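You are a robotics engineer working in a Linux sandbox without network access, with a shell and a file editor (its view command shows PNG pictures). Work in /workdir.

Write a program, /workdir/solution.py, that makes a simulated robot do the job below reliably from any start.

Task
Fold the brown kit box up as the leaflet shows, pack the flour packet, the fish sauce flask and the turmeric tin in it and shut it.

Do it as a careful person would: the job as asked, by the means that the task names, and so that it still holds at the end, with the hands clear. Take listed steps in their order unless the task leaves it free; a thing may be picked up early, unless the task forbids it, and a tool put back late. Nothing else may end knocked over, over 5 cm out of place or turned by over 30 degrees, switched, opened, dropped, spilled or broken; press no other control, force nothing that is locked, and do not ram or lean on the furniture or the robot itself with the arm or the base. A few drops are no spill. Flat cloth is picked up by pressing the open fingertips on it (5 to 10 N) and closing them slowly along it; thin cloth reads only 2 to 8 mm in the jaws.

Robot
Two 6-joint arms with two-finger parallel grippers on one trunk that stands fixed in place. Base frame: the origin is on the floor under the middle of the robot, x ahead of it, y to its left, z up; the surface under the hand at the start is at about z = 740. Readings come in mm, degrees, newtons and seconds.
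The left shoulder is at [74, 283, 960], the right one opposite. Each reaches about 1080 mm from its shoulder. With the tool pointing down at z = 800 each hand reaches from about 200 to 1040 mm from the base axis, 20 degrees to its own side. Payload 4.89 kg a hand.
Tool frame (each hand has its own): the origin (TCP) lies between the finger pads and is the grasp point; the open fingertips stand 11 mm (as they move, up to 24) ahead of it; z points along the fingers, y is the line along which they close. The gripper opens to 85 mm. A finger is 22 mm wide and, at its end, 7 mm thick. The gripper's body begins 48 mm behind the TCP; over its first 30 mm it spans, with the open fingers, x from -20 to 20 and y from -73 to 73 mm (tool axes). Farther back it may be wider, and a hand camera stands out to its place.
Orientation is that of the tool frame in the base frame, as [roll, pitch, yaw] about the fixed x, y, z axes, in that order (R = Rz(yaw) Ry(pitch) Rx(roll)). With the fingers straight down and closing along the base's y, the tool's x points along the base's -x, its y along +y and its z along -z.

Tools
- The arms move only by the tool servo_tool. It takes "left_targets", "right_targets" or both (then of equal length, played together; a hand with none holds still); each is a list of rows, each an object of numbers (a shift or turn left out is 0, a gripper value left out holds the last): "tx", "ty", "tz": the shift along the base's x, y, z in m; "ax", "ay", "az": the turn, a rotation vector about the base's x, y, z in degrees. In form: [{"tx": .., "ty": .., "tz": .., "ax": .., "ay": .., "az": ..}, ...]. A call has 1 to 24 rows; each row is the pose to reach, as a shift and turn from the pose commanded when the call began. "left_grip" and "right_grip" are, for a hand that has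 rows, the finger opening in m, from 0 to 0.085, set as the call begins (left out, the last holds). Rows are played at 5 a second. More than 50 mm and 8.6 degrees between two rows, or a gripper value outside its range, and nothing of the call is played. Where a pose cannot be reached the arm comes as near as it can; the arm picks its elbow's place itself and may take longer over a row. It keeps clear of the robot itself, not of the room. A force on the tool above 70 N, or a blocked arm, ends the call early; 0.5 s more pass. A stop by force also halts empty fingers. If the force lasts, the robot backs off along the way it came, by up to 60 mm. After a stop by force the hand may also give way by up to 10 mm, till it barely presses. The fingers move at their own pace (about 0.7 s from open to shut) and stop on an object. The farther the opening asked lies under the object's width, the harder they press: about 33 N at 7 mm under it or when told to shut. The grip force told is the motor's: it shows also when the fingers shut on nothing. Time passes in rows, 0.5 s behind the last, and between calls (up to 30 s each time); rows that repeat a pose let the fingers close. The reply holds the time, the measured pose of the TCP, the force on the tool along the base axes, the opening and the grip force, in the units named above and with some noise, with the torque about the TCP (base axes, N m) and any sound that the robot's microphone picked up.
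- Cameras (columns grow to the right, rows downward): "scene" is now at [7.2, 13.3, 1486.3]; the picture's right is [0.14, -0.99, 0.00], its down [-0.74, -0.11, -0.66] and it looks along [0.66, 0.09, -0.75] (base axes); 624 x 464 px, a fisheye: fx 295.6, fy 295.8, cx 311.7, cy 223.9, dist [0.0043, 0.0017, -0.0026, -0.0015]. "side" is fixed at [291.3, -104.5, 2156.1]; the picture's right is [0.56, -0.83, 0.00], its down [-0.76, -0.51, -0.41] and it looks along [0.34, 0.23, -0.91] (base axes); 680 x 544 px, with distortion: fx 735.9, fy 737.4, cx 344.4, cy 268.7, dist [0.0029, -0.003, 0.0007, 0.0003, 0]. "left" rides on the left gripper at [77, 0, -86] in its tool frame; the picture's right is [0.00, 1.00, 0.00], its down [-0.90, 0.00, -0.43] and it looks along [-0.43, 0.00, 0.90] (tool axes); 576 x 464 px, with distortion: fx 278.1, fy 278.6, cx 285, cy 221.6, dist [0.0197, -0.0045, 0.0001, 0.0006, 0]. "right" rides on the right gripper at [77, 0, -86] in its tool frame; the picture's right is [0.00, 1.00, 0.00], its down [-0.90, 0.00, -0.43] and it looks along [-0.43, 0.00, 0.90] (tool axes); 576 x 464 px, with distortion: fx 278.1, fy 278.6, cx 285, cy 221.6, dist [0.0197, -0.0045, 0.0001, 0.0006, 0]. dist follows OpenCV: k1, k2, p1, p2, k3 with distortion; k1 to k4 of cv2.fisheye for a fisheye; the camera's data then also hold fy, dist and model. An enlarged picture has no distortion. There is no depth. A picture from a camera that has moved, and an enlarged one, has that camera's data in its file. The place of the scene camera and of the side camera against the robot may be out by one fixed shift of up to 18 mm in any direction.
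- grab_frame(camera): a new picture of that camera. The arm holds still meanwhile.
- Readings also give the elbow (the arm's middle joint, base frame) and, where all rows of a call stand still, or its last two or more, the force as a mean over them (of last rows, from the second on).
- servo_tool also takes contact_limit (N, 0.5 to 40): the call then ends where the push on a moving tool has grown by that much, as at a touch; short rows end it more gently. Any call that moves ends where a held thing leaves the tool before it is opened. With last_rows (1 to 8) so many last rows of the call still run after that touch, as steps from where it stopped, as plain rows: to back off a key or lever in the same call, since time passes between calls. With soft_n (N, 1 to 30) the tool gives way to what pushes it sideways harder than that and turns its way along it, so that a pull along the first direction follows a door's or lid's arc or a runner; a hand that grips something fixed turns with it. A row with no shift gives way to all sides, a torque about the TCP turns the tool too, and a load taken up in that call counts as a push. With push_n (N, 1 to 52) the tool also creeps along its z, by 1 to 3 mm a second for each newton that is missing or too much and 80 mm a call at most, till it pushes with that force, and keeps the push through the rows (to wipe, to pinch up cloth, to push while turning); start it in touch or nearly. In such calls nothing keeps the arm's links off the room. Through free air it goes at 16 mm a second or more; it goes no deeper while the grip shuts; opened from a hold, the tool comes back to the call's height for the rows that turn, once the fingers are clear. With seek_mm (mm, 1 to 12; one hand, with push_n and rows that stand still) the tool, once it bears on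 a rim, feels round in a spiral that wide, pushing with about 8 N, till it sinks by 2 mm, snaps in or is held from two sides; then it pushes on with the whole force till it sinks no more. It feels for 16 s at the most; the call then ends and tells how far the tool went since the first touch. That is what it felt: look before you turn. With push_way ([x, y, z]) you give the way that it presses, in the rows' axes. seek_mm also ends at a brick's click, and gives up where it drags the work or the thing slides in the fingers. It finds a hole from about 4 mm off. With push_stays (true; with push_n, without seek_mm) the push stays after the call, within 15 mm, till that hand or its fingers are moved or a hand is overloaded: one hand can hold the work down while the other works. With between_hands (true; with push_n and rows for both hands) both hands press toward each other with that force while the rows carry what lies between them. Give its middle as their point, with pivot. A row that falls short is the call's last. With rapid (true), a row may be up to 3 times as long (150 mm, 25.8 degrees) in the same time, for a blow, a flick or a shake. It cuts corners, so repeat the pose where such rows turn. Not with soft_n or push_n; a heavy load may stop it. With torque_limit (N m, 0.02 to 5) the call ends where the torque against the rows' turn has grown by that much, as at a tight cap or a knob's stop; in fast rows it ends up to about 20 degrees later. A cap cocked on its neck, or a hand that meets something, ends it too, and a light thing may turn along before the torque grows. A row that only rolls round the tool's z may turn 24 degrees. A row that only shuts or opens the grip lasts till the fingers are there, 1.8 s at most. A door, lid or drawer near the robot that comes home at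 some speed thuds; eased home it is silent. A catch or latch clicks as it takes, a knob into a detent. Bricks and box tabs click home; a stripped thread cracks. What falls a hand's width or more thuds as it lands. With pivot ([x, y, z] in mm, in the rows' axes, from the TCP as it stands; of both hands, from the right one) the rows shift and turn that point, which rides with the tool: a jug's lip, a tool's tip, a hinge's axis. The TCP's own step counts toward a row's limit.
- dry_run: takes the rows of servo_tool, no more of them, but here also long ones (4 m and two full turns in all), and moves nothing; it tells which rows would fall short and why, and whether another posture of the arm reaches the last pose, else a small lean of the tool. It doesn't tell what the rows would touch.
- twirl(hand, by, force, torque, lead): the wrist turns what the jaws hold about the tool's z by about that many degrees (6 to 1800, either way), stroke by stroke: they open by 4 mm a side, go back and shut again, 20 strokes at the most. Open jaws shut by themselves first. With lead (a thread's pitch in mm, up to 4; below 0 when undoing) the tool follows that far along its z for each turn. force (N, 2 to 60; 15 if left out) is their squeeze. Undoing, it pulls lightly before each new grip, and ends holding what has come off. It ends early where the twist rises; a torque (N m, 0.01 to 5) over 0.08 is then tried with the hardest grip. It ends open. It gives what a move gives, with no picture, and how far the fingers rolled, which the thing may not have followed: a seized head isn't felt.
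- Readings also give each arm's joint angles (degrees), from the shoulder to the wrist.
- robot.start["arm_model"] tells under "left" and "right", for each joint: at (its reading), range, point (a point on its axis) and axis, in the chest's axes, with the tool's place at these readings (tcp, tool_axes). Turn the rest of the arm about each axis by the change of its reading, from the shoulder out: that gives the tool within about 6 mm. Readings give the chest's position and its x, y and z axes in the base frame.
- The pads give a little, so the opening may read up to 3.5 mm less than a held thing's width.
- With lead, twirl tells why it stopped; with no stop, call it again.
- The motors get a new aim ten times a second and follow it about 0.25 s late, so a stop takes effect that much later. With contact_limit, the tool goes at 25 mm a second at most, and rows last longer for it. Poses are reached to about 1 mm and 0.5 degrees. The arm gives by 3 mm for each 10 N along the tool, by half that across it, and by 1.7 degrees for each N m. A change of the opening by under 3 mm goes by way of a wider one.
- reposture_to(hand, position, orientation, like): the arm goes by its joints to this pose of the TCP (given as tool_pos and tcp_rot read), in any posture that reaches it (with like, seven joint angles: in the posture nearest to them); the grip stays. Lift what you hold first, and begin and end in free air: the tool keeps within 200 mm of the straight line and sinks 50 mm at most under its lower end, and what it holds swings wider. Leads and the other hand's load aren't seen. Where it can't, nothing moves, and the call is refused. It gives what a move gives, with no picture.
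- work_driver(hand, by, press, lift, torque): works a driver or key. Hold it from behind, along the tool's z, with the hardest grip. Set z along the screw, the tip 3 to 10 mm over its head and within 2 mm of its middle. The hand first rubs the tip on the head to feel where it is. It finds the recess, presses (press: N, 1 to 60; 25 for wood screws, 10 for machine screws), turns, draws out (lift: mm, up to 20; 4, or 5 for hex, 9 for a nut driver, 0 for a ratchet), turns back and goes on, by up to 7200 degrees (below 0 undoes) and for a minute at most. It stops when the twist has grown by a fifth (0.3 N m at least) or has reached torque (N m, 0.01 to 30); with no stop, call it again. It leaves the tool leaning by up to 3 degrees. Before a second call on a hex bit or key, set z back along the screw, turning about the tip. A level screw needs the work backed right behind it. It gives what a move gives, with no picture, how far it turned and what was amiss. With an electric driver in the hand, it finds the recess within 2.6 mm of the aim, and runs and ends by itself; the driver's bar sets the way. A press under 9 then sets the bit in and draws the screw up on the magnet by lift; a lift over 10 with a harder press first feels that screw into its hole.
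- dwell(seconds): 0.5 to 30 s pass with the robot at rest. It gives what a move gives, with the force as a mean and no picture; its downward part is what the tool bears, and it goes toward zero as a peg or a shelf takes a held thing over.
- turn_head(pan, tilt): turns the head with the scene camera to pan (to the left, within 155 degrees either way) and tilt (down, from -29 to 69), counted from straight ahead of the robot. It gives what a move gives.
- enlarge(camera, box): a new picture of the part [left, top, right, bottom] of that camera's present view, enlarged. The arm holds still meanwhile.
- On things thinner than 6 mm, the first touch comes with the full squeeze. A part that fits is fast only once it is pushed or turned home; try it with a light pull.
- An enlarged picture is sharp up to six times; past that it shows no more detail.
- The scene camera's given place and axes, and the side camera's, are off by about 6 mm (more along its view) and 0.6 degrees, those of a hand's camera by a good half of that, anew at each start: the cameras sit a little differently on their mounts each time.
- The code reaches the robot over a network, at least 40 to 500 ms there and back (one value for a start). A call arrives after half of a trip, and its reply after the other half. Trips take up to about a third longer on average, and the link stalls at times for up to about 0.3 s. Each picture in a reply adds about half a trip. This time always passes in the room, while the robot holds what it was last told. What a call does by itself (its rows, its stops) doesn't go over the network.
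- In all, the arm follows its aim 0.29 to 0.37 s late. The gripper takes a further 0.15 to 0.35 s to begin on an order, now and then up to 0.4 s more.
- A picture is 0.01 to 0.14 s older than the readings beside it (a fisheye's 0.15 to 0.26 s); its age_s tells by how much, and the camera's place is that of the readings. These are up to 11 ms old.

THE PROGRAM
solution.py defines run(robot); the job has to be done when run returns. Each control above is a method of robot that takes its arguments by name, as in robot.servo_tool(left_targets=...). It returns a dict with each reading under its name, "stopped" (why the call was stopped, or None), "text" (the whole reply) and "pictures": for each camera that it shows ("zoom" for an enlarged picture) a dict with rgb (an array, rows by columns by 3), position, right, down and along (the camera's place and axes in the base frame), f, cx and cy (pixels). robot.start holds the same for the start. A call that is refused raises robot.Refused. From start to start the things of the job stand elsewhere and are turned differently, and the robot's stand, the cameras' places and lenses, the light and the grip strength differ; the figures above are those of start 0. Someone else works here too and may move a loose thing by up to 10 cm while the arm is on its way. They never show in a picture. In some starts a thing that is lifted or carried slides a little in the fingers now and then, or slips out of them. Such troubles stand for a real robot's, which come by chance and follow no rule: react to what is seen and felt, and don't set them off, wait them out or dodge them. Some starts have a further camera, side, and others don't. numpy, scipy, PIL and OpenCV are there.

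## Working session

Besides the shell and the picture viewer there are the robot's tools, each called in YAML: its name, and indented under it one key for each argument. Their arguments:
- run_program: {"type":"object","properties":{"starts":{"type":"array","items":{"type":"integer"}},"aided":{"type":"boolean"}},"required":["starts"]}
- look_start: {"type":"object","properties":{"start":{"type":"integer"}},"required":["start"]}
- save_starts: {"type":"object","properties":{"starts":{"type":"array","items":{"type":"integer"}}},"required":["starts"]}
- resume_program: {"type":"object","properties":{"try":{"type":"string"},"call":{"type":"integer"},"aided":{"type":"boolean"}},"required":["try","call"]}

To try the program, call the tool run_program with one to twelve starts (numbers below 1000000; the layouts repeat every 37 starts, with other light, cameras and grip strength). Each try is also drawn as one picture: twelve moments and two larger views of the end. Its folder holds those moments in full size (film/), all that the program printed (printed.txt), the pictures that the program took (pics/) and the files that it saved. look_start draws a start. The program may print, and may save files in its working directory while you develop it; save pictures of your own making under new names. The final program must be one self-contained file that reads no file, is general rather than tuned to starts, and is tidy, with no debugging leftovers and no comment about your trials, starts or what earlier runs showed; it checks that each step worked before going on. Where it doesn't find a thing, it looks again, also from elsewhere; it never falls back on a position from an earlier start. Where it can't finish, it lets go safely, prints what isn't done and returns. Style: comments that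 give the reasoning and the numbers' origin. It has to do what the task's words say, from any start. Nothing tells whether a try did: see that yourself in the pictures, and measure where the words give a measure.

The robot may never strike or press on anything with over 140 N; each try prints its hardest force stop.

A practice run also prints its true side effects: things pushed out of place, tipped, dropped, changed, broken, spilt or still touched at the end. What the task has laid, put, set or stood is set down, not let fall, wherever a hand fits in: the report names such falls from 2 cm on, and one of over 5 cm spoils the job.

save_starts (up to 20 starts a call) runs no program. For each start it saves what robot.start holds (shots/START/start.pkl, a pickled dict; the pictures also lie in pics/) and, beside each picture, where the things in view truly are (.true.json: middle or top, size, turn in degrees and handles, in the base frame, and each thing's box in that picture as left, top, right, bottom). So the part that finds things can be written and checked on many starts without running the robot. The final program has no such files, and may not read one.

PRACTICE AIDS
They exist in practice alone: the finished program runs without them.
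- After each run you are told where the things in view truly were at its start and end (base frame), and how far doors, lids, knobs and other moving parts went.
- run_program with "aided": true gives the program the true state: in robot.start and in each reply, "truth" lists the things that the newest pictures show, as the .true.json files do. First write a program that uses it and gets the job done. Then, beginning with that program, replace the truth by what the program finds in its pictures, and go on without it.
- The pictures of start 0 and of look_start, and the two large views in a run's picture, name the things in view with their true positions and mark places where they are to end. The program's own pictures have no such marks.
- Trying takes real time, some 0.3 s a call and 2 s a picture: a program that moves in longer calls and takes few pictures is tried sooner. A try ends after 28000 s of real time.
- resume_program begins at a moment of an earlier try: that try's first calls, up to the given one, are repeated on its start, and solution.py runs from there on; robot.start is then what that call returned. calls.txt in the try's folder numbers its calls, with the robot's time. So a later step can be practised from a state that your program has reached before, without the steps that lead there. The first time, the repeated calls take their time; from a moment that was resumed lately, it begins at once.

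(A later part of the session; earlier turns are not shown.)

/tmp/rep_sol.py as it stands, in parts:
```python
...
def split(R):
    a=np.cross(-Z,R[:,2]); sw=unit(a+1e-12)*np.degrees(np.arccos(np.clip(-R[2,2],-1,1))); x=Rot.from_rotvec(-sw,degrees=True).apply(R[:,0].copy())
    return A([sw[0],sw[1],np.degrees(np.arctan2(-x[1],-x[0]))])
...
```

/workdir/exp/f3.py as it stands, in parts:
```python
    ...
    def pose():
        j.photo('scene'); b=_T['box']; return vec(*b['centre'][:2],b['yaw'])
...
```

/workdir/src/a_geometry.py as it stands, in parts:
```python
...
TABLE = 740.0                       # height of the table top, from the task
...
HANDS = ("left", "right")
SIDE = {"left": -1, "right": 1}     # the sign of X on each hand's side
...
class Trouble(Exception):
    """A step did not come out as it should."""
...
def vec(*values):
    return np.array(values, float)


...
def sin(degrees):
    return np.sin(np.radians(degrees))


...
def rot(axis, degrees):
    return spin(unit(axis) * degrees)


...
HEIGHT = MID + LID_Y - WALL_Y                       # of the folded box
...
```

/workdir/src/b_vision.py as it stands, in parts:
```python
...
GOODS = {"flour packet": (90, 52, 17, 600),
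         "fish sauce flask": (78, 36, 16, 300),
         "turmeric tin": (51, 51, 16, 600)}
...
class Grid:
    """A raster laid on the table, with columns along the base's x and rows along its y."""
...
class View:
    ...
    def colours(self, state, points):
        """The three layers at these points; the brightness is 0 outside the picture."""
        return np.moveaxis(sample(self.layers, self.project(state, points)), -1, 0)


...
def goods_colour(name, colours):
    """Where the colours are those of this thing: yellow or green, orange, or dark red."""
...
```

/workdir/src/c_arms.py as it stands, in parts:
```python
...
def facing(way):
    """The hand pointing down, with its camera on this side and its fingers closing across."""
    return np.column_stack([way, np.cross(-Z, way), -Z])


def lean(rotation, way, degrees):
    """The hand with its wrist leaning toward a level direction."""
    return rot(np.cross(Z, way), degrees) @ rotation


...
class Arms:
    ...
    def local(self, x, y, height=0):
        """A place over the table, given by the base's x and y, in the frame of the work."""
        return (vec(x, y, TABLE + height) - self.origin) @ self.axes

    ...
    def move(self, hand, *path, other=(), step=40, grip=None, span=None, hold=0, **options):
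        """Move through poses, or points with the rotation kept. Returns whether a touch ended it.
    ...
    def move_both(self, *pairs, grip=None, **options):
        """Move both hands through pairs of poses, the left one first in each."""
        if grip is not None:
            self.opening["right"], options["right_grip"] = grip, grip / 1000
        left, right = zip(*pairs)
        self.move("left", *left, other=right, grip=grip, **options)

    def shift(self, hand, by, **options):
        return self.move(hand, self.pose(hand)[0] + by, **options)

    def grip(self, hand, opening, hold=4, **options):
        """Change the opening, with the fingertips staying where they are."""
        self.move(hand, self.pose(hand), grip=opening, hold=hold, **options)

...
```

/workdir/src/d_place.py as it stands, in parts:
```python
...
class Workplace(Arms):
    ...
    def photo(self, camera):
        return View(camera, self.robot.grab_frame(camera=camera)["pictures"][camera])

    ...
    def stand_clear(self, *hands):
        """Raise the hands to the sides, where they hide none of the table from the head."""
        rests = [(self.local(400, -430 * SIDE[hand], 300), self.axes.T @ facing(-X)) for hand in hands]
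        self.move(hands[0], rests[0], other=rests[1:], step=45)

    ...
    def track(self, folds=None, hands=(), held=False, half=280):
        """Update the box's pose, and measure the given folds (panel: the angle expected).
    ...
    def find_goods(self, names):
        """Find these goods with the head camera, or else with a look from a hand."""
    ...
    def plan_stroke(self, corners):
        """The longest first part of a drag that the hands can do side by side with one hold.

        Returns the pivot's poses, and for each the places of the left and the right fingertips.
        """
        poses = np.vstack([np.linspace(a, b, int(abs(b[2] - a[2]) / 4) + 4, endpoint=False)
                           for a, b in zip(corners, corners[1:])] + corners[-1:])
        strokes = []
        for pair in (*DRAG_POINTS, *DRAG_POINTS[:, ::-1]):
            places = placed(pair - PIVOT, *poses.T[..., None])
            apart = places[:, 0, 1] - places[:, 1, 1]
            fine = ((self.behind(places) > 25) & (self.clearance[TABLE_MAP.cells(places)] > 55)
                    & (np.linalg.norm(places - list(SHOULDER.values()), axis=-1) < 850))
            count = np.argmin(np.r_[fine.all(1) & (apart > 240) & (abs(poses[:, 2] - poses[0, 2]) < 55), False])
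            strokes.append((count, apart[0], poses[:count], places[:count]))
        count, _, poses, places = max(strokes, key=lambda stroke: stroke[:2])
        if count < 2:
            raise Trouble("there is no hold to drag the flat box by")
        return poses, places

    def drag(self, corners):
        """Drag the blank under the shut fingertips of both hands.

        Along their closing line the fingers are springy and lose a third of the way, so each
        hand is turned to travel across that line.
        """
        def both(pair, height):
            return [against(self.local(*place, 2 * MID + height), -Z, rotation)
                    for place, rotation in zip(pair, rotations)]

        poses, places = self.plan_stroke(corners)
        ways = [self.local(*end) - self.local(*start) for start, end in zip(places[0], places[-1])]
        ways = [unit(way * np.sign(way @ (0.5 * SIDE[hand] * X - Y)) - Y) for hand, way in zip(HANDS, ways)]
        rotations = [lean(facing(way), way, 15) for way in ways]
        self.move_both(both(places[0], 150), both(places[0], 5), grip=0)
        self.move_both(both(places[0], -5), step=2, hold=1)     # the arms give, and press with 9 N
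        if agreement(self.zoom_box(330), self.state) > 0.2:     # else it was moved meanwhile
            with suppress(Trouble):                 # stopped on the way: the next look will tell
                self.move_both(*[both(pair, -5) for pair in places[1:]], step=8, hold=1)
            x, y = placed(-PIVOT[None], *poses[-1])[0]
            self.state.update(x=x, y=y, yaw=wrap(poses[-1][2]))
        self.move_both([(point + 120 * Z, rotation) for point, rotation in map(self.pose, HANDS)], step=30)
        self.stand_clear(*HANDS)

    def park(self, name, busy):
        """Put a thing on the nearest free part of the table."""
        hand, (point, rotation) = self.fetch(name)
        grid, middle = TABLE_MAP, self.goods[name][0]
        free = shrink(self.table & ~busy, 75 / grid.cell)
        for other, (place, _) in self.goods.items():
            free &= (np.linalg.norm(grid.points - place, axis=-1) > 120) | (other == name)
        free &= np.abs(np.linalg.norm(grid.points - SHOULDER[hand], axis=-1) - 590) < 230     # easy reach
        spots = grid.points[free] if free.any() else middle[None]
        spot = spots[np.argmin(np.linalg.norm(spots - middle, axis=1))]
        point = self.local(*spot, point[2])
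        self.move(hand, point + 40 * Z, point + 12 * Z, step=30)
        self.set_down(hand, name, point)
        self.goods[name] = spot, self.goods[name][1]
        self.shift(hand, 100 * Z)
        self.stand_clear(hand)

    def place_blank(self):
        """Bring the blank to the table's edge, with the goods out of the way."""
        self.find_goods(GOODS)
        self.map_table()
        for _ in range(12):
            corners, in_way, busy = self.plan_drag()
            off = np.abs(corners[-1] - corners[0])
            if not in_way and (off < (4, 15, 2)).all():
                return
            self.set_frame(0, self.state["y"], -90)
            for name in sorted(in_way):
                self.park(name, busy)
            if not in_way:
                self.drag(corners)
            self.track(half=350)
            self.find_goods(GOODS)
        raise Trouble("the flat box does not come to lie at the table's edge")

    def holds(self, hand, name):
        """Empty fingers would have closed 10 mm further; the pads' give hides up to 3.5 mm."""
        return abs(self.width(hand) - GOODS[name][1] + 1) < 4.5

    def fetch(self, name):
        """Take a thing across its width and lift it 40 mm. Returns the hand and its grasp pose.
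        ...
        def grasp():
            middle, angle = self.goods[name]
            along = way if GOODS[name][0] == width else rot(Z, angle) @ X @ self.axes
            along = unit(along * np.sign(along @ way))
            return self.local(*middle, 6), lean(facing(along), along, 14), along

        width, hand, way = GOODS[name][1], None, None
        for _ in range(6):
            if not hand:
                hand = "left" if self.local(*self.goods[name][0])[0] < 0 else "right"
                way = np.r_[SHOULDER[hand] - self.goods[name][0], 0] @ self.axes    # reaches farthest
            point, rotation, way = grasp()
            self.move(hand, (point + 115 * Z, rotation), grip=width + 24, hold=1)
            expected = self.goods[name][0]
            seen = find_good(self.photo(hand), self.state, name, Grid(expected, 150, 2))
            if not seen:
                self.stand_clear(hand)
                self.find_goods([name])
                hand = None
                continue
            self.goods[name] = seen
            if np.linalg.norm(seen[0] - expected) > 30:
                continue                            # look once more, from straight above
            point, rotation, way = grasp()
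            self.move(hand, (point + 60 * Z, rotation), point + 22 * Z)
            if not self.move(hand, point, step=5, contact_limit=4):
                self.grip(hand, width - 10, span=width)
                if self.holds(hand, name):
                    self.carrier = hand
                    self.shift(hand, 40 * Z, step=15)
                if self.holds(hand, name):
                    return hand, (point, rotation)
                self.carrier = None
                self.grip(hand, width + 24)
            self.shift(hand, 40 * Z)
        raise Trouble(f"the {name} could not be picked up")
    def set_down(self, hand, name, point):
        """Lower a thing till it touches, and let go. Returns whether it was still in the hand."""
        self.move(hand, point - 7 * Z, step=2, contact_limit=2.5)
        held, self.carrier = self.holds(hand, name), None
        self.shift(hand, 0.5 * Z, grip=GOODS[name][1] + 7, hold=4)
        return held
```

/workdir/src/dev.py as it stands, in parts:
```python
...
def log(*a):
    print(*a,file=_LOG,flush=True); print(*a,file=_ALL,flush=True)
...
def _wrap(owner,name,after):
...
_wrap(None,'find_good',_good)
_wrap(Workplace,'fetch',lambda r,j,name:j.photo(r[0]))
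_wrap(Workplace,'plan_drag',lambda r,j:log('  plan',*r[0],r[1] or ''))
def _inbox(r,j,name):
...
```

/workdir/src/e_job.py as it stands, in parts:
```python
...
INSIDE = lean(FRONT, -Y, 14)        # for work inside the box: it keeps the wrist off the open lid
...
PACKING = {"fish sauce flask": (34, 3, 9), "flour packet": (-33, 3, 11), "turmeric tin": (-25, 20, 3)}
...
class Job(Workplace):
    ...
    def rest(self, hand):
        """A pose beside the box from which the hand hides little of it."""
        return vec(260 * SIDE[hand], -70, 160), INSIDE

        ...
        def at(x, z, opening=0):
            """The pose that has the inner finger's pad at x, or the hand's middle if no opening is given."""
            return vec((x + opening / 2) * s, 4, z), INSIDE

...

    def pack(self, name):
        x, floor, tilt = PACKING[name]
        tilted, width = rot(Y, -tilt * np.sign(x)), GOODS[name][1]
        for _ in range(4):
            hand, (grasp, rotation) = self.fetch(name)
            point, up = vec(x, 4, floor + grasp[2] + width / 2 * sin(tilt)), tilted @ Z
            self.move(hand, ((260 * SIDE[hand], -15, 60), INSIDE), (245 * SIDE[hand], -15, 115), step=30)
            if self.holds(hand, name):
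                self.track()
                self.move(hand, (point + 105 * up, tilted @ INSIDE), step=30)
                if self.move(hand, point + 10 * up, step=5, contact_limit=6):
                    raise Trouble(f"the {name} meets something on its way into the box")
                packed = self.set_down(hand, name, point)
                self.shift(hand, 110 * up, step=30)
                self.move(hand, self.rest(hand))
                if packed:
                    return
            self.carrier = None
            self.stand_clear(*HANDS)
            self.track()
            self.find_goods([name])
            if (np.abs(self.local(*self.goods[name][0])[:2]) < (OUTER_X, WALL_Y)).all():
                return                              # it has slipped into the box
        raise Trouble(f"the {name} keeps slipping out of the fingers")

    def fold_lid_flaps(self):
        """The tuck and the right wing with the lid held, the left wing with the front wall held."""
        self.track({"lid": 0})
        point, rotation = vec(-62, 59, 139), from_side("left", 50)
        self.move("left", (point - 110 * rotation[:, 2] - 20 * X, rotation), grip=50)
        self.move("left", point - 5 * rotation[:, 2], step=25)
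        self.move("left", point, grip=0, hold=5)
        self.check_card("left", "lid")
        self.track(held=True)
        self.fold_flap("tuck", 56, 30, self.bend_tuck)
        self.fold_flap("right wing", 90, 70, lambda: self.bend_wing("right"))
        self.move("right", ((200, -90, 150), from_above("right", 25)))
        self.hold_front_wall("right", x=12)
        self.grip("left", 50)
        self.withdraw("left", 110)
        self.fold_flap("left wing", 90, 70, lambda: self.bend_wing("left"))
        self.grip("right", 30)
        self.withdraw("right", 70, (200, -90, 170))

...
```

```bash
cd /workdir && sed -n '/^24[5-9] /,/^285 /p' runs/040_start18/moves.txt | cut -c1-260; ls runs/040_start18/pics | tail -30
```

```text
245 grab_frame {'camera': 'left'} photo<pack
246 t648 pack l [-244.6  -14.5  111.9] F[-0.6  1.1 -0.9] w51.9 
247 enlarge {'camera': 'scene', 'box': [202, 124, 370, 292]} zoom<zoom_box
   agreement 0.74
  track@247 pack n219 a0.74 x650.3 y79.4 yaw-90.1 err[ 0.3 -0.6 -0.1] 
248 t652 pack l [-13.5   4.2 118.3] F[-0.2  0.3 -1.3] w51.9 
249 t657 pack l [-30.9   4.8  24.8] F[ 0.5 -0.2 -1.6] w51.9 
250 t659 set_down<pack l [-31.4   4.9  13.8] F[-0.8 -0.3  0.7] w51.9 stopped in row 8 (left hand): touch
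251 t661 set_down<pack l [-31.8   3.5  14.3] F[ 0.2 -0.9 -0.2] w59.0 
252 t663 pack l [-11.    3.8 121.7] F[-0.2  1.  -0.5] w59.0 
253 t665 pack l [-260.8  -69.   157.5] F[ 0.  -0.1  0.6] w59.0 
254 enlarge {'camera': 'scene', 'box': [226, 148, 346, 268]} zoom<zoom_box
  packed flour packet [-32.6   8.7  11. ] yaw 180.0 tilt 0
== pack call 254 t665 real994 
255 t668 fetch<pack r [471.8  38.8 119.3] F[ 0.  -0.6 -0.6] w75.1 
256 grab_frame {'camera': 'right'} photo<fetch
  good@256 right turmeric tin [ 689.5 -389.5] 0 err[ 1.5 -0.5] -0
257 t671 fetch<pack r [466.3  40.5  27.9] F[ 0.3 -0.5  0.1] w75.1 
258 t673 fetch<pack r [468.6  40.5   7.7] F[1.  0.  0.1] w75.1 
259 t675 grip<fetch r [468.9  39.4   7.9] F[-0.1 -0.4 -0.2] w50.4 
260 t677 fetch<pack r [469.   39.3  47. ] F[-0.2  0.1  0. ] w50.4 
261 grab_frame {'camera': 'right'} photo<pack
262 t680 pack r [329.4   2.6  56.4] F[ 0.3 -0.4 -0.3] w41.3 stopped in row 7 (right hand): the held thing left the tool
263 t682 pack r [245.7 -13.9 115.3] F[-0.3  0.2  0.3] w41.3 
264 t684 stand_clear<pack l [-350.1 -248.5  300.5] F[-0.8 -0.   0.4] w59.0 r [ 510.2 -250.8  300.8] F[-0.7 -0.2 -0.2] w41.3 
265 enlarge {'camera': 'scene', 'box': [202, 124, 370, 292]} zoom<zoom_box
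   agreement 0.73
  track@265 pack n214 a0.73 x650.5 y79.6 yaw-90.0 err[ 0.5 -0.4 -0. ] 
266 enlarge {'camera': 'scene', 'box': [114, 107, 322, 315]} zoom<find_goods
  good@266 scene turmeric tin None
267 enlarge {'camera': 'scene', 'box': [298, 106, 505, 314]} zoom<find_goods
  good@267 scene turmeric tin [ 679.5 -366. ] 0 err[ 1.5 -2. ] -0
268 t689 fetch<pack r [444.6  27.6 119. ] F[-0.1  0.9  0.2] w75.3 
269 grab_frame {'camera': 'right'} photo<fetch
  good@269 right turmeric tin [ 680.5 -364. ] 0 err[2.5 0. ] -0
270 t691 fetch<pack r [443.7  29.3  30.5] F[0.5 0.1 0.7] w75.3 
271 t693 fetch<pack r [444.9  31.4   5.5] F[ 0.5  0.3 -0.1] w75.3 
272 t695 grip<fetch r [444.9  31.6   5.2] F[-0.3 -0.5  1. ] w51.3 
273 t697 fetch<pack r [444.2  29.5  44. ] F[ 0.  -0.8  0.6] w51.3 
274 grab_frame {'camera': 'right'} photo<pack
275 t700 pack r [245.7 -15.  114.7] F[ 0.2  0.2 -0.6] w51.3 
276 enlarge {'camera': 'scene', 'box': [202, 124, 370, 292]} zoom<zoom_box
   agreement 0.74
  track@276 pack n220 a0.74 x650.5 y79.4 yaw-90.1 err[ 0.5 -0.6 -0.1] 
277 t704 pack r [-19.9   4.5 132.7] F[-0.7 -0.3  0.1] w51.3 
278 t709 pack r [-26.1   4.   35.7] F[-0.2 -0.2  0.4] w51.3 
279 t711 set_down<pack r [-25.1   2.6  26. ] F[-0.1  0.3  0.7] w51.3 stopped in row 8 (right hand): touch
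280 t714 set_down<pack r [-25.2   2.3  25.4] F[ 0.  -0.3 -1. ] w58.9 
281 t715 pack r [-18.9   4.9 136.3] F[ 0.6 -0.3 -1.3] w58.5 
282 t719 pack r [258.7 -70.3 160.3] F[0.6 0.  0.6] w58.5 
283 enlarge {'camera': 'scene', 'box': [226, 148, 346, 268]} zoom<zoom_box
  packed turmeric tin [-24.6  -1.5  28. ] yaw 39.0 tilt 0
== pack call 283 t719 real1047 
284 enlarge {'camera': 'scene', 'box': [202, 124, 370, 292]} zoom<zoom_box
   agreement 0.72
  track@284 fold_lid_flaps n217 a0.72 x650.4 y79.5 yaw-90.1 err[ 0.4 -0.5 -0.1] lid=-4.4(-0.9)
285 t725 fold_lid_flaps l [-168.8   59.1  208.3] F[ 0.1  0.3 -0.2] w50.3 
309_zoom.json
309_zoom.png
311_right.json
311_right.png
316_right.json
316_right.png
318_zoom.json
318_zoom.png
325_zoom.json
325_zoom.png
326_zoom.json
326_zoom.png
331_zoom.json
331_zoom.png
335_zoom.json
335_zoom.png
341_zoom.json
341_zoom.png
349_zoom.json
349_zoom.png
357_zoom.json
357_zoom.png
360_zoom.json
360_zoom.png
377_zoom.json
377_zoom.png
378_right.json
378_right.png
379_right.json
379_right.png
```

```bash
cd /workdir && ls runs/040_start18/pics | grep png | sed -n 1,200p | tr '\n' ' '; ls runs/040_start18; cat runs/040_start18/printed.txt; cat tools/sheet.py
```

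```text
000_left.png 000_right.png 000_scene.png 000_side.png 003_scene.png 006_left.png 008_left.png 012_right.png 015_right.png 017_zoom.png 018_zoom.png 020_zoom.png 021_scene.png 024_left.png 030_left.png 038_zoom.png 039_zoom.png 040_zoom.png 044_zoom.png 051_zoom.png 052_scene.png 053_zoom.png 054_zoom.png 058_zoom.png 065_zoom.png 066_scene.png 067_zoom.png 068_zoom.png 072_zoom.png 078_zoom.png 080_scene.png 081_zoom.png 082_zoom.png 086_zoom.png 092_zoom.png 093_zoom.png 094_zoom.png 098_zoom.png 103_zoom.png 104_zoom.png 105_zoom.png 109_zoom.png 114_zoom.png 115_zoom.png 116_zoom.png 135_zoom.png 155_zoom.png 161_zoom.png 172_zoom.png 177_zoom.png 184_zoom.png 196_zoom.png 202_zoom.png 208_zoom.png 209_right.png 216_zoom.png 235_zoom.png 241_zoom.png 261_zoom.png 263_right.png 268_right.png 271_zoom.png 278_zoom.png 280_left.png 285_left.png 288_zoom.png 295_zoom.png 297_right.png 302_right.png 307_zoom.png 308_zoom.png 309_zoom.png 311_right.png 316_right.png 318_zoom.png 325_zoom.png 326_zoom.png 331_zoom.png 335_zoom.png 341_zoom.png 349_zoom.png 357_zoom.png 360_zoom.png 377_zoom.png 378_right.png 379_right.png calls.txt
film
film.png
log.txt
moves.txt
pics
printed.txt
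solution.py
state_109.pkl
state_126.pkl
state_14.pkl
state_162.pkl
state_193.pkl
state_222.pkl
state_238.pkl
state_254.pkl
state_283.pkl
state_315.pkl
state_335.pkl
state_93.pkl
The box is folded, packed and shut.
"sheet.py out w file... : montage"
import sys,cv2,numpy as np
out,w,*fs=sys.argv[1:]; w=int(w); ims=[]
for f in fs:
    im=cv2.imread(f); h=int(w*0.8); k=min(w/im.shape[1],h/im.shape[0]); im=cv2.resize(im,None,fx=k,fy=k,interpolation=cv2.INTER_AREA)
    c=np.zeros((h,w,3),np.uint8); c[:im.shape[0],:im.shape[1]]=im[:h,:w]; cv2.putText(c,f.split('/')[-1][:-4],(4,16),0,.5,(0,255,255),1); ims.append(c)
n=max(1,min(len(ims),1600//w))
while len(ims)%n: ims.append(0*ims[0])
cv2.imwrite(out,np.vstack([np.hstack(ims[i:i+n]) for i in range(0,len(ims),n)]))
```

```bash
cd /workdir && P=runs/040_start18/pics; python3 tools/sheet.py /tmp/s.jpg 500 $P/268_right.png $P/285_left.png $P/302_right.png $P/316_right.png $P/295_zoom.png $P/325_zoom.png
```

```text
(no output)
```

View /tmp/s.jpg

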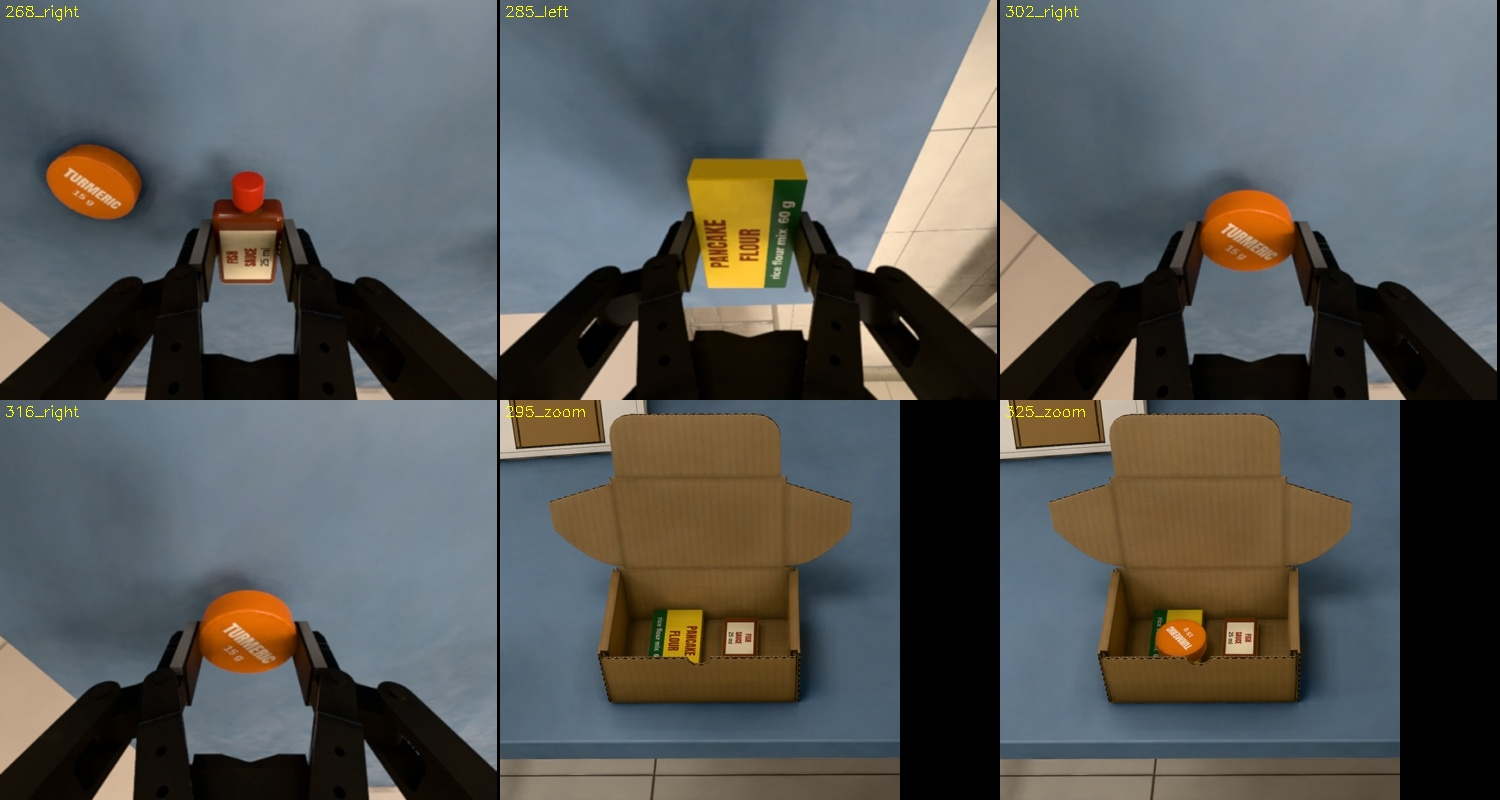

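```bash
cd /workdir && sed -n '/^33 /,/^94 /p' runs/040_start18/moves.txt | grep -v "good@\|enlarge\|grab_frame\|stand_clear" | cut -c1-200 | sed 's/move_both<drag//; s/  */ /g'
```

```text
33 t78 l [-221.5 635.1 9.7] F[ 1. 0.3 -0.2] w0.0 r [ 71.8 831. 11.9] F[ 0.1 -0. -0.2] w0.2 
34 t80 l [-220.6 634.3 5.1] F[-1.1 -4.6 10.6] w0.0 r [ 70.6 830.2 5.1] F[ 3.2 -0.3 9.4] w0.2 
 agreement 0.81
36 t86 l [-273.2 774.7 5. ] F[ 0.2 -4.8 10.2] w0.0 r [ 73.6 725.2 5.1] F[ 0. 3.8 10. ] w0.2 
37 t88 l [-265.5 812.4 5. ] F[-1.6 -4.1 9.8] w0.0 r [ 64.8 698.2 5.2] F[1.9 2.7 8.6] w0.2 
38 t90 l [-264.9 813.3 118.4] F[-0.6 0.4 0. ] w0.0 r [ 63.7 697.2 121.5] F[-0.7 0.1 -0.9] w0.2 
 agreement 0.02
 search 746 18 0 score 0.89
 track@41 place_blank n333 a0.02 x742.3 y13.6 yaw-0.9 err[ 1.3 -0.4 0.1] 
 plan [742.8 43.6 -0.9] [735.3 30. -45.6] [655.3 79.9 -90.2] 
44 t107 l [-187.7 644.8 9. ] F[-0.3 0.7 0.3] w0.0 r [ 92. 849.5 8. ] F[ 0.2 -0.6 0.5] w0.2 
45 t109 l [-188.7 644.8 5.1] F[-0.9 -1.1 10.3] w0.0 r [ 91.3 852.9 5.1] F[ 0.4 -2.8 9.2] w0.2 
 agreement 0.60
47 t116 l [-205.5 749.6 5.1] F[-0.2 -3.4 9.8] w0.0 r [143.5 756.6 5.2] F[-1.1 2.2 5.9] w0.2 
48 t119 l [-200.3 788.6 5. ] F[-0. -3.3 7.5] w0.0 r [134.7 689.1 5.3] F[0.8 3.3 7.6] w0.2 
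49 t121 l [-199.1 786.5 121.5] F[ 0.3 0.1 -0.6] w0.0 r [135.4 686.6 119.6] F[-0.4 0.5 0.5] w0.2 
 agreement 0.02
 search 722 6 -40 score 0.88
 track@52 place_blank n378 a0.02 x720.5 y4.9 yaw-41.6 err[ 1.5 -0.1 -0.6] 
 plan [740.4 27.3 -41.6] [697.9 53.6 -65.9] [655.3 79.9 -90.2] 
55 t137 l [-209.5 771.5 14.5] F[0.2 0.4 0. ] w0.0 r [140.9 746.7 8.8] F[-1.2 -0.2 0. ] w0.2 
56 t140 l [-207.3 770.8 5.2] F[-0.5 1.1 6.6] w0.0 r [141.9 745.5 5. ] F[2.1 0.1 6.5] w0.2 
 agreement 0.76
58 t146 l [-201.5 805.1 5.2] F[-1.8 -1.3 8.2] w0.0 r [ 91.5 615. 5.3] F[ 2.2 3.9 10.7] w0.2 
59 t148 l [-193.3 810.5 5. ] F[-3.9 -1.6 10.1] w0.0 r [ 72.7 582.5 4.4] F[ 1.5 -0.1 5.1] w0.2 
60 t150 l [-195. 810.6 120.6] F[-0.2 0.3 -0.7] w0.0 r [ 72. 582.6 121.6] F[-0.2 0.1 0.7] w0.2 
 agreement 0.06
 search 680 24 -64 score 0.88
 track@63 place_blank n376 a0.06 x677.4 y27.5 yaw-65.1 err[ 1.4 -0.5 -0.1] 
 plan [704.6 40.1 -65.1] [680. 60. -77.7] [655.3 79.9 -90.2] 
66 t168 l [-189.6 588.6 10.7] F[-0.2 0.1 -0.1] w0.0 r [188.2 763.7 10. ] F[ 0.5 -0.4 -0.6] w0.2 
67 t170 l [-185.1 591.6 5.2] F[-3.2 -3.6 8.6] w0.0 r [187.2 763. 4.9] F[ 1. -1.7 9.4] w0.2 
 agreement 0.86
69 t176 l [-246.2 620.5 5. ] F[ 2.4 -2.4 9.7] w0.0 r [160.4 646.8 5.1] F[1.8 4.4 8.8] w0.2 
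70 t178 l [-253.5 626.9 5. ] F[ 4.4 -5.1 12.7] w0.0 r [153.5 626.6 5.1] F[ 0.3 4.9 10.3] w0.2 
71 t180 l [-256.6 627.9 123.1] F[-0.6 0. 1.2] w0.0 r [151.8 626. 120. ] F[-0.1 0.7 -0.1] w0.2 
 agreement 0.85
 track@73 place_blank n344 a0.85 x634.7 y63.3 yaw-84.2 err[ 0.7 0.3 -0.2] 
 plan [664.5 66.3 -84.2] [659.9 73.1 -87.2] [655.3 79.9 -90.2] 
76 t196 l [-203. 612.8 10.1] F[-0.6 0. 0.6] w0.0 r [204.8 654. 11.3] F[-0.2 -0.1 0.3] w0.2 
77 t198 l [-203.1 614.1 5.2] F[-1.2 -4.5 10.3] w0.0 r [204.4 654.5 5. ] F[ 1.5 -2.1 9.7] w0.2 
 agreement 0.73
79 t201 l [-218.9 626.4 5.1] F[ 4.3 -1.3 9.7] w0.0 r [188.8 626.2 5. ] F[1.8 3.2 9. ] w0.2 
80 t203 l [-221.1 622.6 120.8] F[0.4 0.7 0.3] w0.0 r [188.2 623.7 120.7] F[ 1. 0.2 -0.6] w0.2 
 agreement 0.84
 track@82 place_blank n343 a0.84 x630.0 y75.1 yaw-88.7 err[1. 0.1 0.3] 
 plan [660. 75.8 -88.7] [657.7 77.8 -89.4] [655.3 79.9 -90.2] 
85 t218 l [-205.4 626.6 10.3] F[-0.1 -0.9 0.2] w0.0 r [203.9 636.9 9.9] F[-0.3 -0.2 -0.1] w0.2 
86 t220 l [-205.6 625.8 5. ] F[-0.2 -1.6 11.2] w0.0 r [204.7 635.6 5.2] F[ 0.1 0.9 10.2] w0.2 
 agreement 0.76
88 t224 l [-209. 627.3 5.1] F[ 5.6 -0.1 14. ] w0.0 r [200.9 625.1 5.2] F[2.4 2.5 8. ] w0.2 
89 t225 l [-210.5 628.3 120. ] F[-0.6 -0.8 -0.1] w0.0 r [199.8 623.5 118.4] F[ 1. 0.7 -1.1] w0.2 
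 agreement 0.83
 track@91 place_blank n338 a0.83 x626.9 y78.1 yaw-89.8 err[0.9 0.1 0.2] 
 plan [656.9 78.3 -89.8] [656.1 78.1 -90. ] [655.3 78. -90.2] 
== place_blank call 93 t229 real361 
94 t241 raise_back_wall<fold_back_wall r [129.3 273.8 19.7] F[ 0.6 0.4 -0.1] w0.2 
```

```bash
cd /workdir && cp -r src /tmp/src_ctx7 && python3 - <<'EOF'
import re
p='src/d_place.py'; s=open(p).read()
s=s.replace("""(abs(poses[:, 2] - poses[0, 2]) < 55)""","""(abs(poses[:, 2] - poses[0, 2]) < 42)""")
s=s.replace('''        """The longest first part of a drag that the hands can do side by side with one hold.

        Returns the pivot's poses, and for each the places of the left and the right fingertips.
''','''        """The longest first part of a drag that the hands can do side by side with one hold.

        The blank follows a turn only by two thirds, so in one of over 42 degrees the fingertips
        would slide off it. Returns the pivot's poses, and for each the fingertips' two places.
''')
s=s.replace('''            with suppress(Trouble):                 # stopped on the way: the next look will tell
                self.move_both(*[both(pair, -5) for pair in places[1:]], step=8, hold=1)
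''','''            with suppress(Trouble):                 # if it ends early, the next look will tell
                self.move_both(*[both(pair, -5) for pair in places[1:]], step=5, hold=1, contact_limit=20)
''')
s=s.replace("        for _ in range(12):\n            corners, in_way","        for _ in range(15):\n            corners, in_way")
s=s.replace('''        hand, (point, rotation) = self.fetch(name)
        grid, middle''','''        hand, grasp = self.fetch(name)
        grid, middle''')
s=s.replace('''        spot = spots[np.argmin(np.linalg.norm(spots - middle, axis=1))]
        point = self.local(*spot, point[2])
        self.move(hand, point + 40 * Z, point + 12 * Z, step=30)
        self.set_down(hand, name, point)
        self.goods[name] = spot, self.goods[name][1]
        self.shift(hand, 100 * Z)
        self.stand_clear(hand)
''','''        self.lay(hand, name, spots[np.argmin(np.linalg.norm(spots - middle, axis=1))], grasp)
        self.stand_clear(hand)

    def lay(self, hand, name, spot, grasp):
        """Put a carried thing on the table, turned as it lay when it was grasped."""
        point = self.local(*spot, grasp[0][2])
        self.move(hand, (point + 40 * Z, grasp[1]), point + 12 * Z, step=30)
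        self.set_down(hand, name, point)
        self.goods[name] = spot, self.goods[name][1]
        self.shift(hand, 100 * Z)
''')
s=s.replace("return self.local(*middle, 6), lean(facing(along), along, 14), along","return self.local(*middle), lean(facing(along), along, 14), along")
s=s.replace("self.move(hand, (point + 115 * Z, rotation), grip=width + 24, hold=1)","self.move(hand, (point + 120 * Z, rotation), grip=width + 24, hold=1)")
s=s.replace('''            self.move(hand, (point + 60 * Z, rotation), point + 22 * Z)
            if not self.move(hand, point, step=5, contact_limit=4):
                self.grip(hand, width - 10, span=width)
''','''            self.move(hand, (point + 66 * Z, rotation), point + 28 * Z)
            # The goods are flat, so the fingertips feel their way down to the table for a deep grip.
            self.move(hand, point - Z, step=4, contact_limit=3)
            point[2] = self.pose(hand, felt=True)[0][2] + 1.5
            if point[2] < 11:                       # else they are on the thing
                self.move(hand, point, grip=width - 10, span=width, hold=4)
''')
open(p,'w').write(s)

p='src/e_job.py'; s=open(p).read()
a=s.index("    def pack(self, name):"); b=s.index("    def fold_lid_flaps(self):")
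s=s[:a]+'''    def pack(self, name):
        for _ in range(4):
            hand, grasp = self.fetch(name)
            beside = vec(250 * SIDE[hand], -15, 115)
            self.move(hand, (beside - 55 * Z, INSIDE), beside, step=30)
            packed = self.holds(hand, name) and self.lower_in(hand, name, grasp[0][2])
            if self.carrier and self.holds(hand, name):
                # It has slid in the fingers and met a wall: back to the table for a fresh grip.
                self.move(hand, (beside, INSIDE), step=30)
                self.lay(hand, name, self.goods[name][0], grasp)
                continue
            self.carrier = None
            packed = packed or self.shows_in_box(hand, name)
            self.move(hand, self.rest(hand))
            if packed:
                return
            self.stand_clear(*HANDS)
            self.track()
            self.find_goods([name])
        raise Trouble(f"the {name} keeps slipping in the fingers")

    def lower_in(self, hand, name, height):
        """Take a thing, gripped at this height, into the box. Returns whether it was set down."""
        x, floor, tilt = PACKING[name]
        tilted = rot(Y, -tilt * np.sign(x))
        point, up = vec(x, 4, floor + height + GOODS[name][1] / 2 * sin(tilt)), tilted @ Z
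        self.track()
        self.move(hand, (point + 105 * up, tilted @ INSIDE), step=30)
        if self.holds(hand, name):
            self.move(hand, point + 10 * up, step=5, contact_limit=6)
        packed = self.pose(hand)[0][2] < HEIGHT - 20 and self.set_down(hand, name, point)
        self.move(hand, point + 110 * up, step=30)
        return packed

    def shows_in_box(self, hand, name):
        """Whether a thing that has slipped out of the fingers lies in the box."""
        self.move(hand, ((0, -10, 140), INSIDE), grip=85, hold=1)
        floor = Grid((0, 0), (84, 54), 2).at(20 - TABLE) @ self.axes.T + self.origin
        seen = goods_colour(name, self.photo(hand).colours(self.state, floor))
        return seen.sum() * 2 ** 2 > GOODS[name][3]

'''+s[b:]
open(p,'w').write(s)

p='src/dev.py'; s=open(p).read()
s=s.replace("_wrap(Workplace,'fetch',lambda r,j,name:j.photo(r[0]))\n","""def _peek(r,j,hand,name,*a):
    j.move(hand,((0,-10,140),INSIDE),hold=1); floor=Grid((0,0),(84,54),2).at(20-TABLE)@j.axes.T+j.origin; c=j.photo(hand).colours(j.state,floor)
    log('  peek',*[(n.split()[-1],int(goods_colour(n,c).sum()*4)) for n in GOODS])
_wrap(Job,'lower_in',_peek)
""")
open(p,'w').write(s)
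EOF
./build dev; sed -n 1,60p tools/mock2.py
```

```text
1584 solution.py
"kinematic stand-in with stubbed vision: catches Python errors, row limits, IK trouble"
import sys,os,pickle,json,glob
os.makedirs('/tmp/mock',exist_ok=True); os.chdir('/tmp/mock'); sys.path.insert(0,'/workdir/tools')
from kin import Kin
STOP=''
exec(compile(''.join(open(f).read() for f in sorted(glob.glob('/workdir/src/[a-e]_*.py'))),'sol','exec'))
EDGE={0:549}
class M:
    class Refused(Exception): pass
    def __init__(s,n):
        s.start=pickle.load(open(f'/workdir/shots/{n}/start.pkl','rb')); s.T={}
        for f in glob.glob(f'/workdir/shots/{n}/pics/*.true.json'):
            for t in json.load(open(f))['things']: s.T[t['name']]=t
        s.st=dict(s.start); s.n=0; s.K={h:Kin(s.start['arm_model'][h]) for h in HANDS}; s.q={h:s.K[h].at.copy() for h in s.K}; s.bad=set()
    def servo_tool(s,**k):
        s.st=dict(s.st); s.n+=1; who=[]; f=sys._getframe()
        while f: who.append(f.f_code.co_name); f=f.f_back
        for h in HANDS:
            R=k.get(h+'_targets')
            if not R: continue
            assert len(R)<=24
            pt=np.zeros(3); pr=Rotation.identity(); R0=Rotation.from_euler('xyz',s.st[h+'_tcp_rot'],degrees=True)
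            for r in R:
                t=np.array([r[a] for a in('tx','ty','tz')])*1000; v=Rotation.from_rotvec([r[a] for a in('ax','ay','az')],degrees=True)
                assert np.linalg.norm(t-pt)<=50 and np.degrees((v*pr.inv()).magnitude())<=8.6,(h,t-pt,np.degrees((v*pr.inv()).magnitude()))
                pt,pr=t,v
                if IK:
                    q,e=s.K[h].ik(s.st[h+'_tool_pos']+t,(v*R0).as_matrix(),s.q[h]); g=s.K[h].rng
                    if (e>1 or (q<g[:,0]).any() or (q>g[:,1]).any() or np.abs(q-s.q[h]).max()>25) and s.n not in s.bad: print('  IK call',s.n,who[3:6],h,q.round(),round(e)); s.bad.add(s.n)
                    if e<1: s.q[h]=q
            s.st[h+'_tool_pos']=list(s.st[h+'_tool_pos']+t); s.st[h+'_tcp_rot']=list((v*R0).as_euler('xyz',degrees=True))
            if h+'_grip' in k: assert 0<=k[h+'_grip']<=.085; s.st[h+'_gripper_width']=max(3,J.opening[h])
            s.st[h+'_force']=[0,0,0]; n=len(R)
        s.st['time']+=n*.2+.8; s.st['text']='click'; s.st['stopped']='as much as was asked' if who[3] in('press_card','set_down') and 'contact_limit' in k else None
        if V: J.reading=s.st; print(s.n,round(s.st['time']),who[3:5],*[(h[0],J.pose(h,True)[0].round(1).tolist(),round(J.width(h))) for h in HANDS if h+'_targets' in k])
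        return s.st
    def dwell(s,seconds): s.st['time']+=seconds; return s.st
    def turn_head(s,pan,tilt): return s.st
    def grab_frame(s,camera): return dict(s.st,pictures={camera:s.start['pictures'][camera]})
    def enlarge(s,camera,box): return dict(s.st,pictures={'zoom':s.start['pictures'][camera]})
def search_box(views,state): b=m.T['brown kit box']; return {**state,'x':b['centre'][0],'y':b['centre'][1],'yaw':b['yaw']},1
def fit_box(v,s,*a): return dict(s),300
def agreement(*a): return 1
def best_fold(v,s,p): return s[p]
def find_table_edge(*a): return vec(0,EDGES[N])
def find_good(v,s,name,*a): return vec(*m.T[name]['centre'][:2]),m.T[name]['yaw']
_sd=Workplace.set_down
def sd(j,h,name,p): m.T[name]['centre']=j.origin+j.axes@p; print('  set',name,m.T[name]['centre'].round()) if p[0]**2>1e4 and V2 else 0; return _sd(j,h,name,p)
Workplace.set_down=sd
_pd=Workplace.plan_drag
def pd(j):
    r=_pd(j)
    if not r[1] and abs(r[0][0]-r[0][2]).max()>15 and V2: print('  plan',*[c.round().astype(int).tolist() for c in r[0]])
    return r
Workplace.plan_drag=pd
def mt(j):
    P=TABLE_MAP.points; j.table=(P[...,0]>EDGES[N])&(P[...,0]<EDGES[N]+750)&(abs(P[...,1])<620)&~((P[...,0]>EDGES[N]+430)&(P[...,1]>165)); j.clearance=8*cv2.distanceTransform(np.uint8(j.table|(j.behind(P)<30)),cv2.DIST_L2,3)
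Job.lid_is_shut=lambda j:(j.move('right',((120,0,250),from_above('right',15)),grip=85,hold=10),1)[1]
_ps=Workplace.plan_stroke
def ps(j,c):
```

```bash
cd /workdir && sed -n 60,100p tools/mock2.py; timeout 500 python3 tools/mock2.py 4 10 25 6 34 33 18 -k 2>&1 | cut -c1-200 | tail -30
```

```text
def ps(j,c):
    r=_ps(j,c); j.k=getattr(j,'k',[])+[round(r[0][-1][2]-r[0][0][2])]; return r
Workplace.plan_stroke=ps
Workplace.map_table=mt
_i=Arms.__init__
def ini(j,r):
    global J; J=j; _i(j,r)
Arms.__init__=ini
EDGES=json.load(open('/workdir/tools/edges.json')); V='-v' in sys.argv; V2='-p' in sys.argv; IK='-k' in sys.argv
for N in [int(a) for a in sys.argv[1:] if a[0]!='-']:
    m=M(N); print('start',N,EDGES[N],end=': '); run(m); print('  ',m.n,'calls',round(m.st['time']),'s',getattr(J,'k',0))
start 4 406: The box is folded, packed and shut.
   209 calls 558 s [-19]
start 10 403: The box is folded, packed and shut.
   220 calls 584 s [23]
start 25 592: The box is folded, packed and shut.
   218 calls 579 s [-14]
start 6 549: The box is folded, packed and shut.
   200 calls 541 s [-19]
start 34 600: The box is folded, packed and shut.
   226 calls 605 s [39, 34]
start 33 448: The box is folded, packed and shut.
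   226 calls 610 s [-40, -18]
start 18 541: The box is folded, packed and shut.
   226 calls 613 s [-39, -41, -29, -15]
```

run_program:
  starts: [47]
  aided: true

```text
start 47: the program ran to its end; ended at 777 s after 322 calls; force stops 0; side effects: none; picture: runs/041_start47/film.png
truly, at the start (base frame, mm): brown kit box middle [625.0, -56.0, 741.0], turned -113.0 degrees; flour packet middle [496.0, 237.0, 748.0], turned 99.0 degrees; brown kit box inside top [628.0, -57.0, 743.0], turned -113.0 degrees; fish sauce flask middle [586.0, -450.0, 748.0], turned 29.0 degrees; turmeric tin middle [458.0, -226.0, 748.0], turned 4.0 degrees; brown kit box right inner wall middle [544.0, -249.0, 741.0], turned to 0.0 degrees (shut 90.0, open 0.0); brown kit box right wall top middle [559.0, -213.0, 741.0], turned to 0.0 degrees (shut 90.0, open 0.0); brown kit box left front ear middle [585.0, 86.0, 741.0], turned to -0.0 degrees (shut 90.0, open 0.0); brown kit box right outer wall middle [575.0, -176.0, 741.0], turned to -0.0 degrees (shut 90.0, open 0.0); brown kit box right back ear middle [665.0, -198.0, 741.0], turned to 0.0 degrees (shut 90.0, open 0.0); brown kit box left wall top middle [690.0, 101.0, 741.0], turned to 0.0 degrees (shut 90.0, open 0.0); brown kit box left inner wall middle [705.0, 137.0, 741.0], turned to 0.0 degrees (shut 90.0, open 0.0); brown kit box left outer wall middle [675.0, 64.0, 741.0], turned to -0.0 degrees (shut 90.0, open 0.0); brown kit box right front ear middle [496.0, -127.0, 741.0], turned to -0.0 degrees (shut 90.0, open 0.0); brown kit box front wall middle [539.0, -20.0, 741.0], turned to 0.0 degrees (shut 90.0, open 0.0); brown kit box right lid wing middle [752.0, -228.0, 741.0], turned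 to 0.0 degrees (shut 90.0, open 0.0)
truly, at the end (base frame, mm): brown kit box middle [477.0, -20.0, 741.0], turned -91.0 degrees; flour packet middle [481.0, 14.0, 751.0], turned -1.0 degrees; brown kit box inside top [481.0, -20.0, 743.0], turned -91.0 degrees; fish sauce flask middle [477.0, -52.0, 751.0], turned -1.0 degrees; turmeric tin middle [479.0, 5.0, 768.0], turned 10.0 degrees; brown kit box right wall top middle [475.0, -110.0, 814.0], turned to 92.3 degrees (shut 90.0, open 0.0); brown kit box right front ear middle [443.0, -109.0, 777.0], turned to 89.5 degrees (shut 90.0, open 0.0); brown kit box right outer wall middle [475.0, -114.0, 778.0], turned to 89.6 degrees (shut 90.0, open 0.0); brown kit box right lid wing middle [477.0, -102.0, 785.0], turned to 89.2 degrees (shut 90.0, open 0.0); brown kit box right inner wall middle [475.0, -106.0, 778.0], turned to 87.1 degrees (shut 90.0, open 0.0); brown kit box right back ear middle [505.0, -111.0, 776.0], turned to 89.5 degrees (shut 90.0, open 0.0); brown kit box left wall top middle [479.0, 70.0, 814.0], turned to 92.0 degrees (shut 90.0, open 0.0)
truly, parts that move: brown kit box right inner wall turns from 90 (shut) to 0 (open) degrees: 0 at the start, 0 to 109.8 on the way, 87.1 at the end; brown kit box right wall top turns from 90 (shut) to 0 (open) degrees: 0 at the start, -0.3 to 98.2 on the way, 92.3 at the end; brown kit box left front ear turns from 90 (shut) to 0 (open) degrees: -0 at the start, -14.4 to 170.4 on the way, 89.5 at the end; brown kit box right outer wall turns from 90 (shut) to 0 (open) degrees: -0 at the start, -0 to 90.3 on the way, 89.6 at the end; brown kit box right back ear turns from 90 (shut) to 0 (open) degrees: 0 at the start, 0 to 150.8 on the way, 89.5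 at the end; brown kit box left wall top turns from 90 (shut) to 0 (open) degrees: 0 at the start, -0.3 to 97.6 on the way, 92 at the end; brown kit box left inner wall turns from 90 (shut) to 0 (open) degrees: 0 at the start, 0 to 109.6 on the way, 87.5 at the end; brown kit box left outer wall turns from 90 (shut) to 0 (open) degrees: -0 at the start, -0.2 to 90.3 on the way, 89.6 at the end
The box is folded, packed and shut.
```

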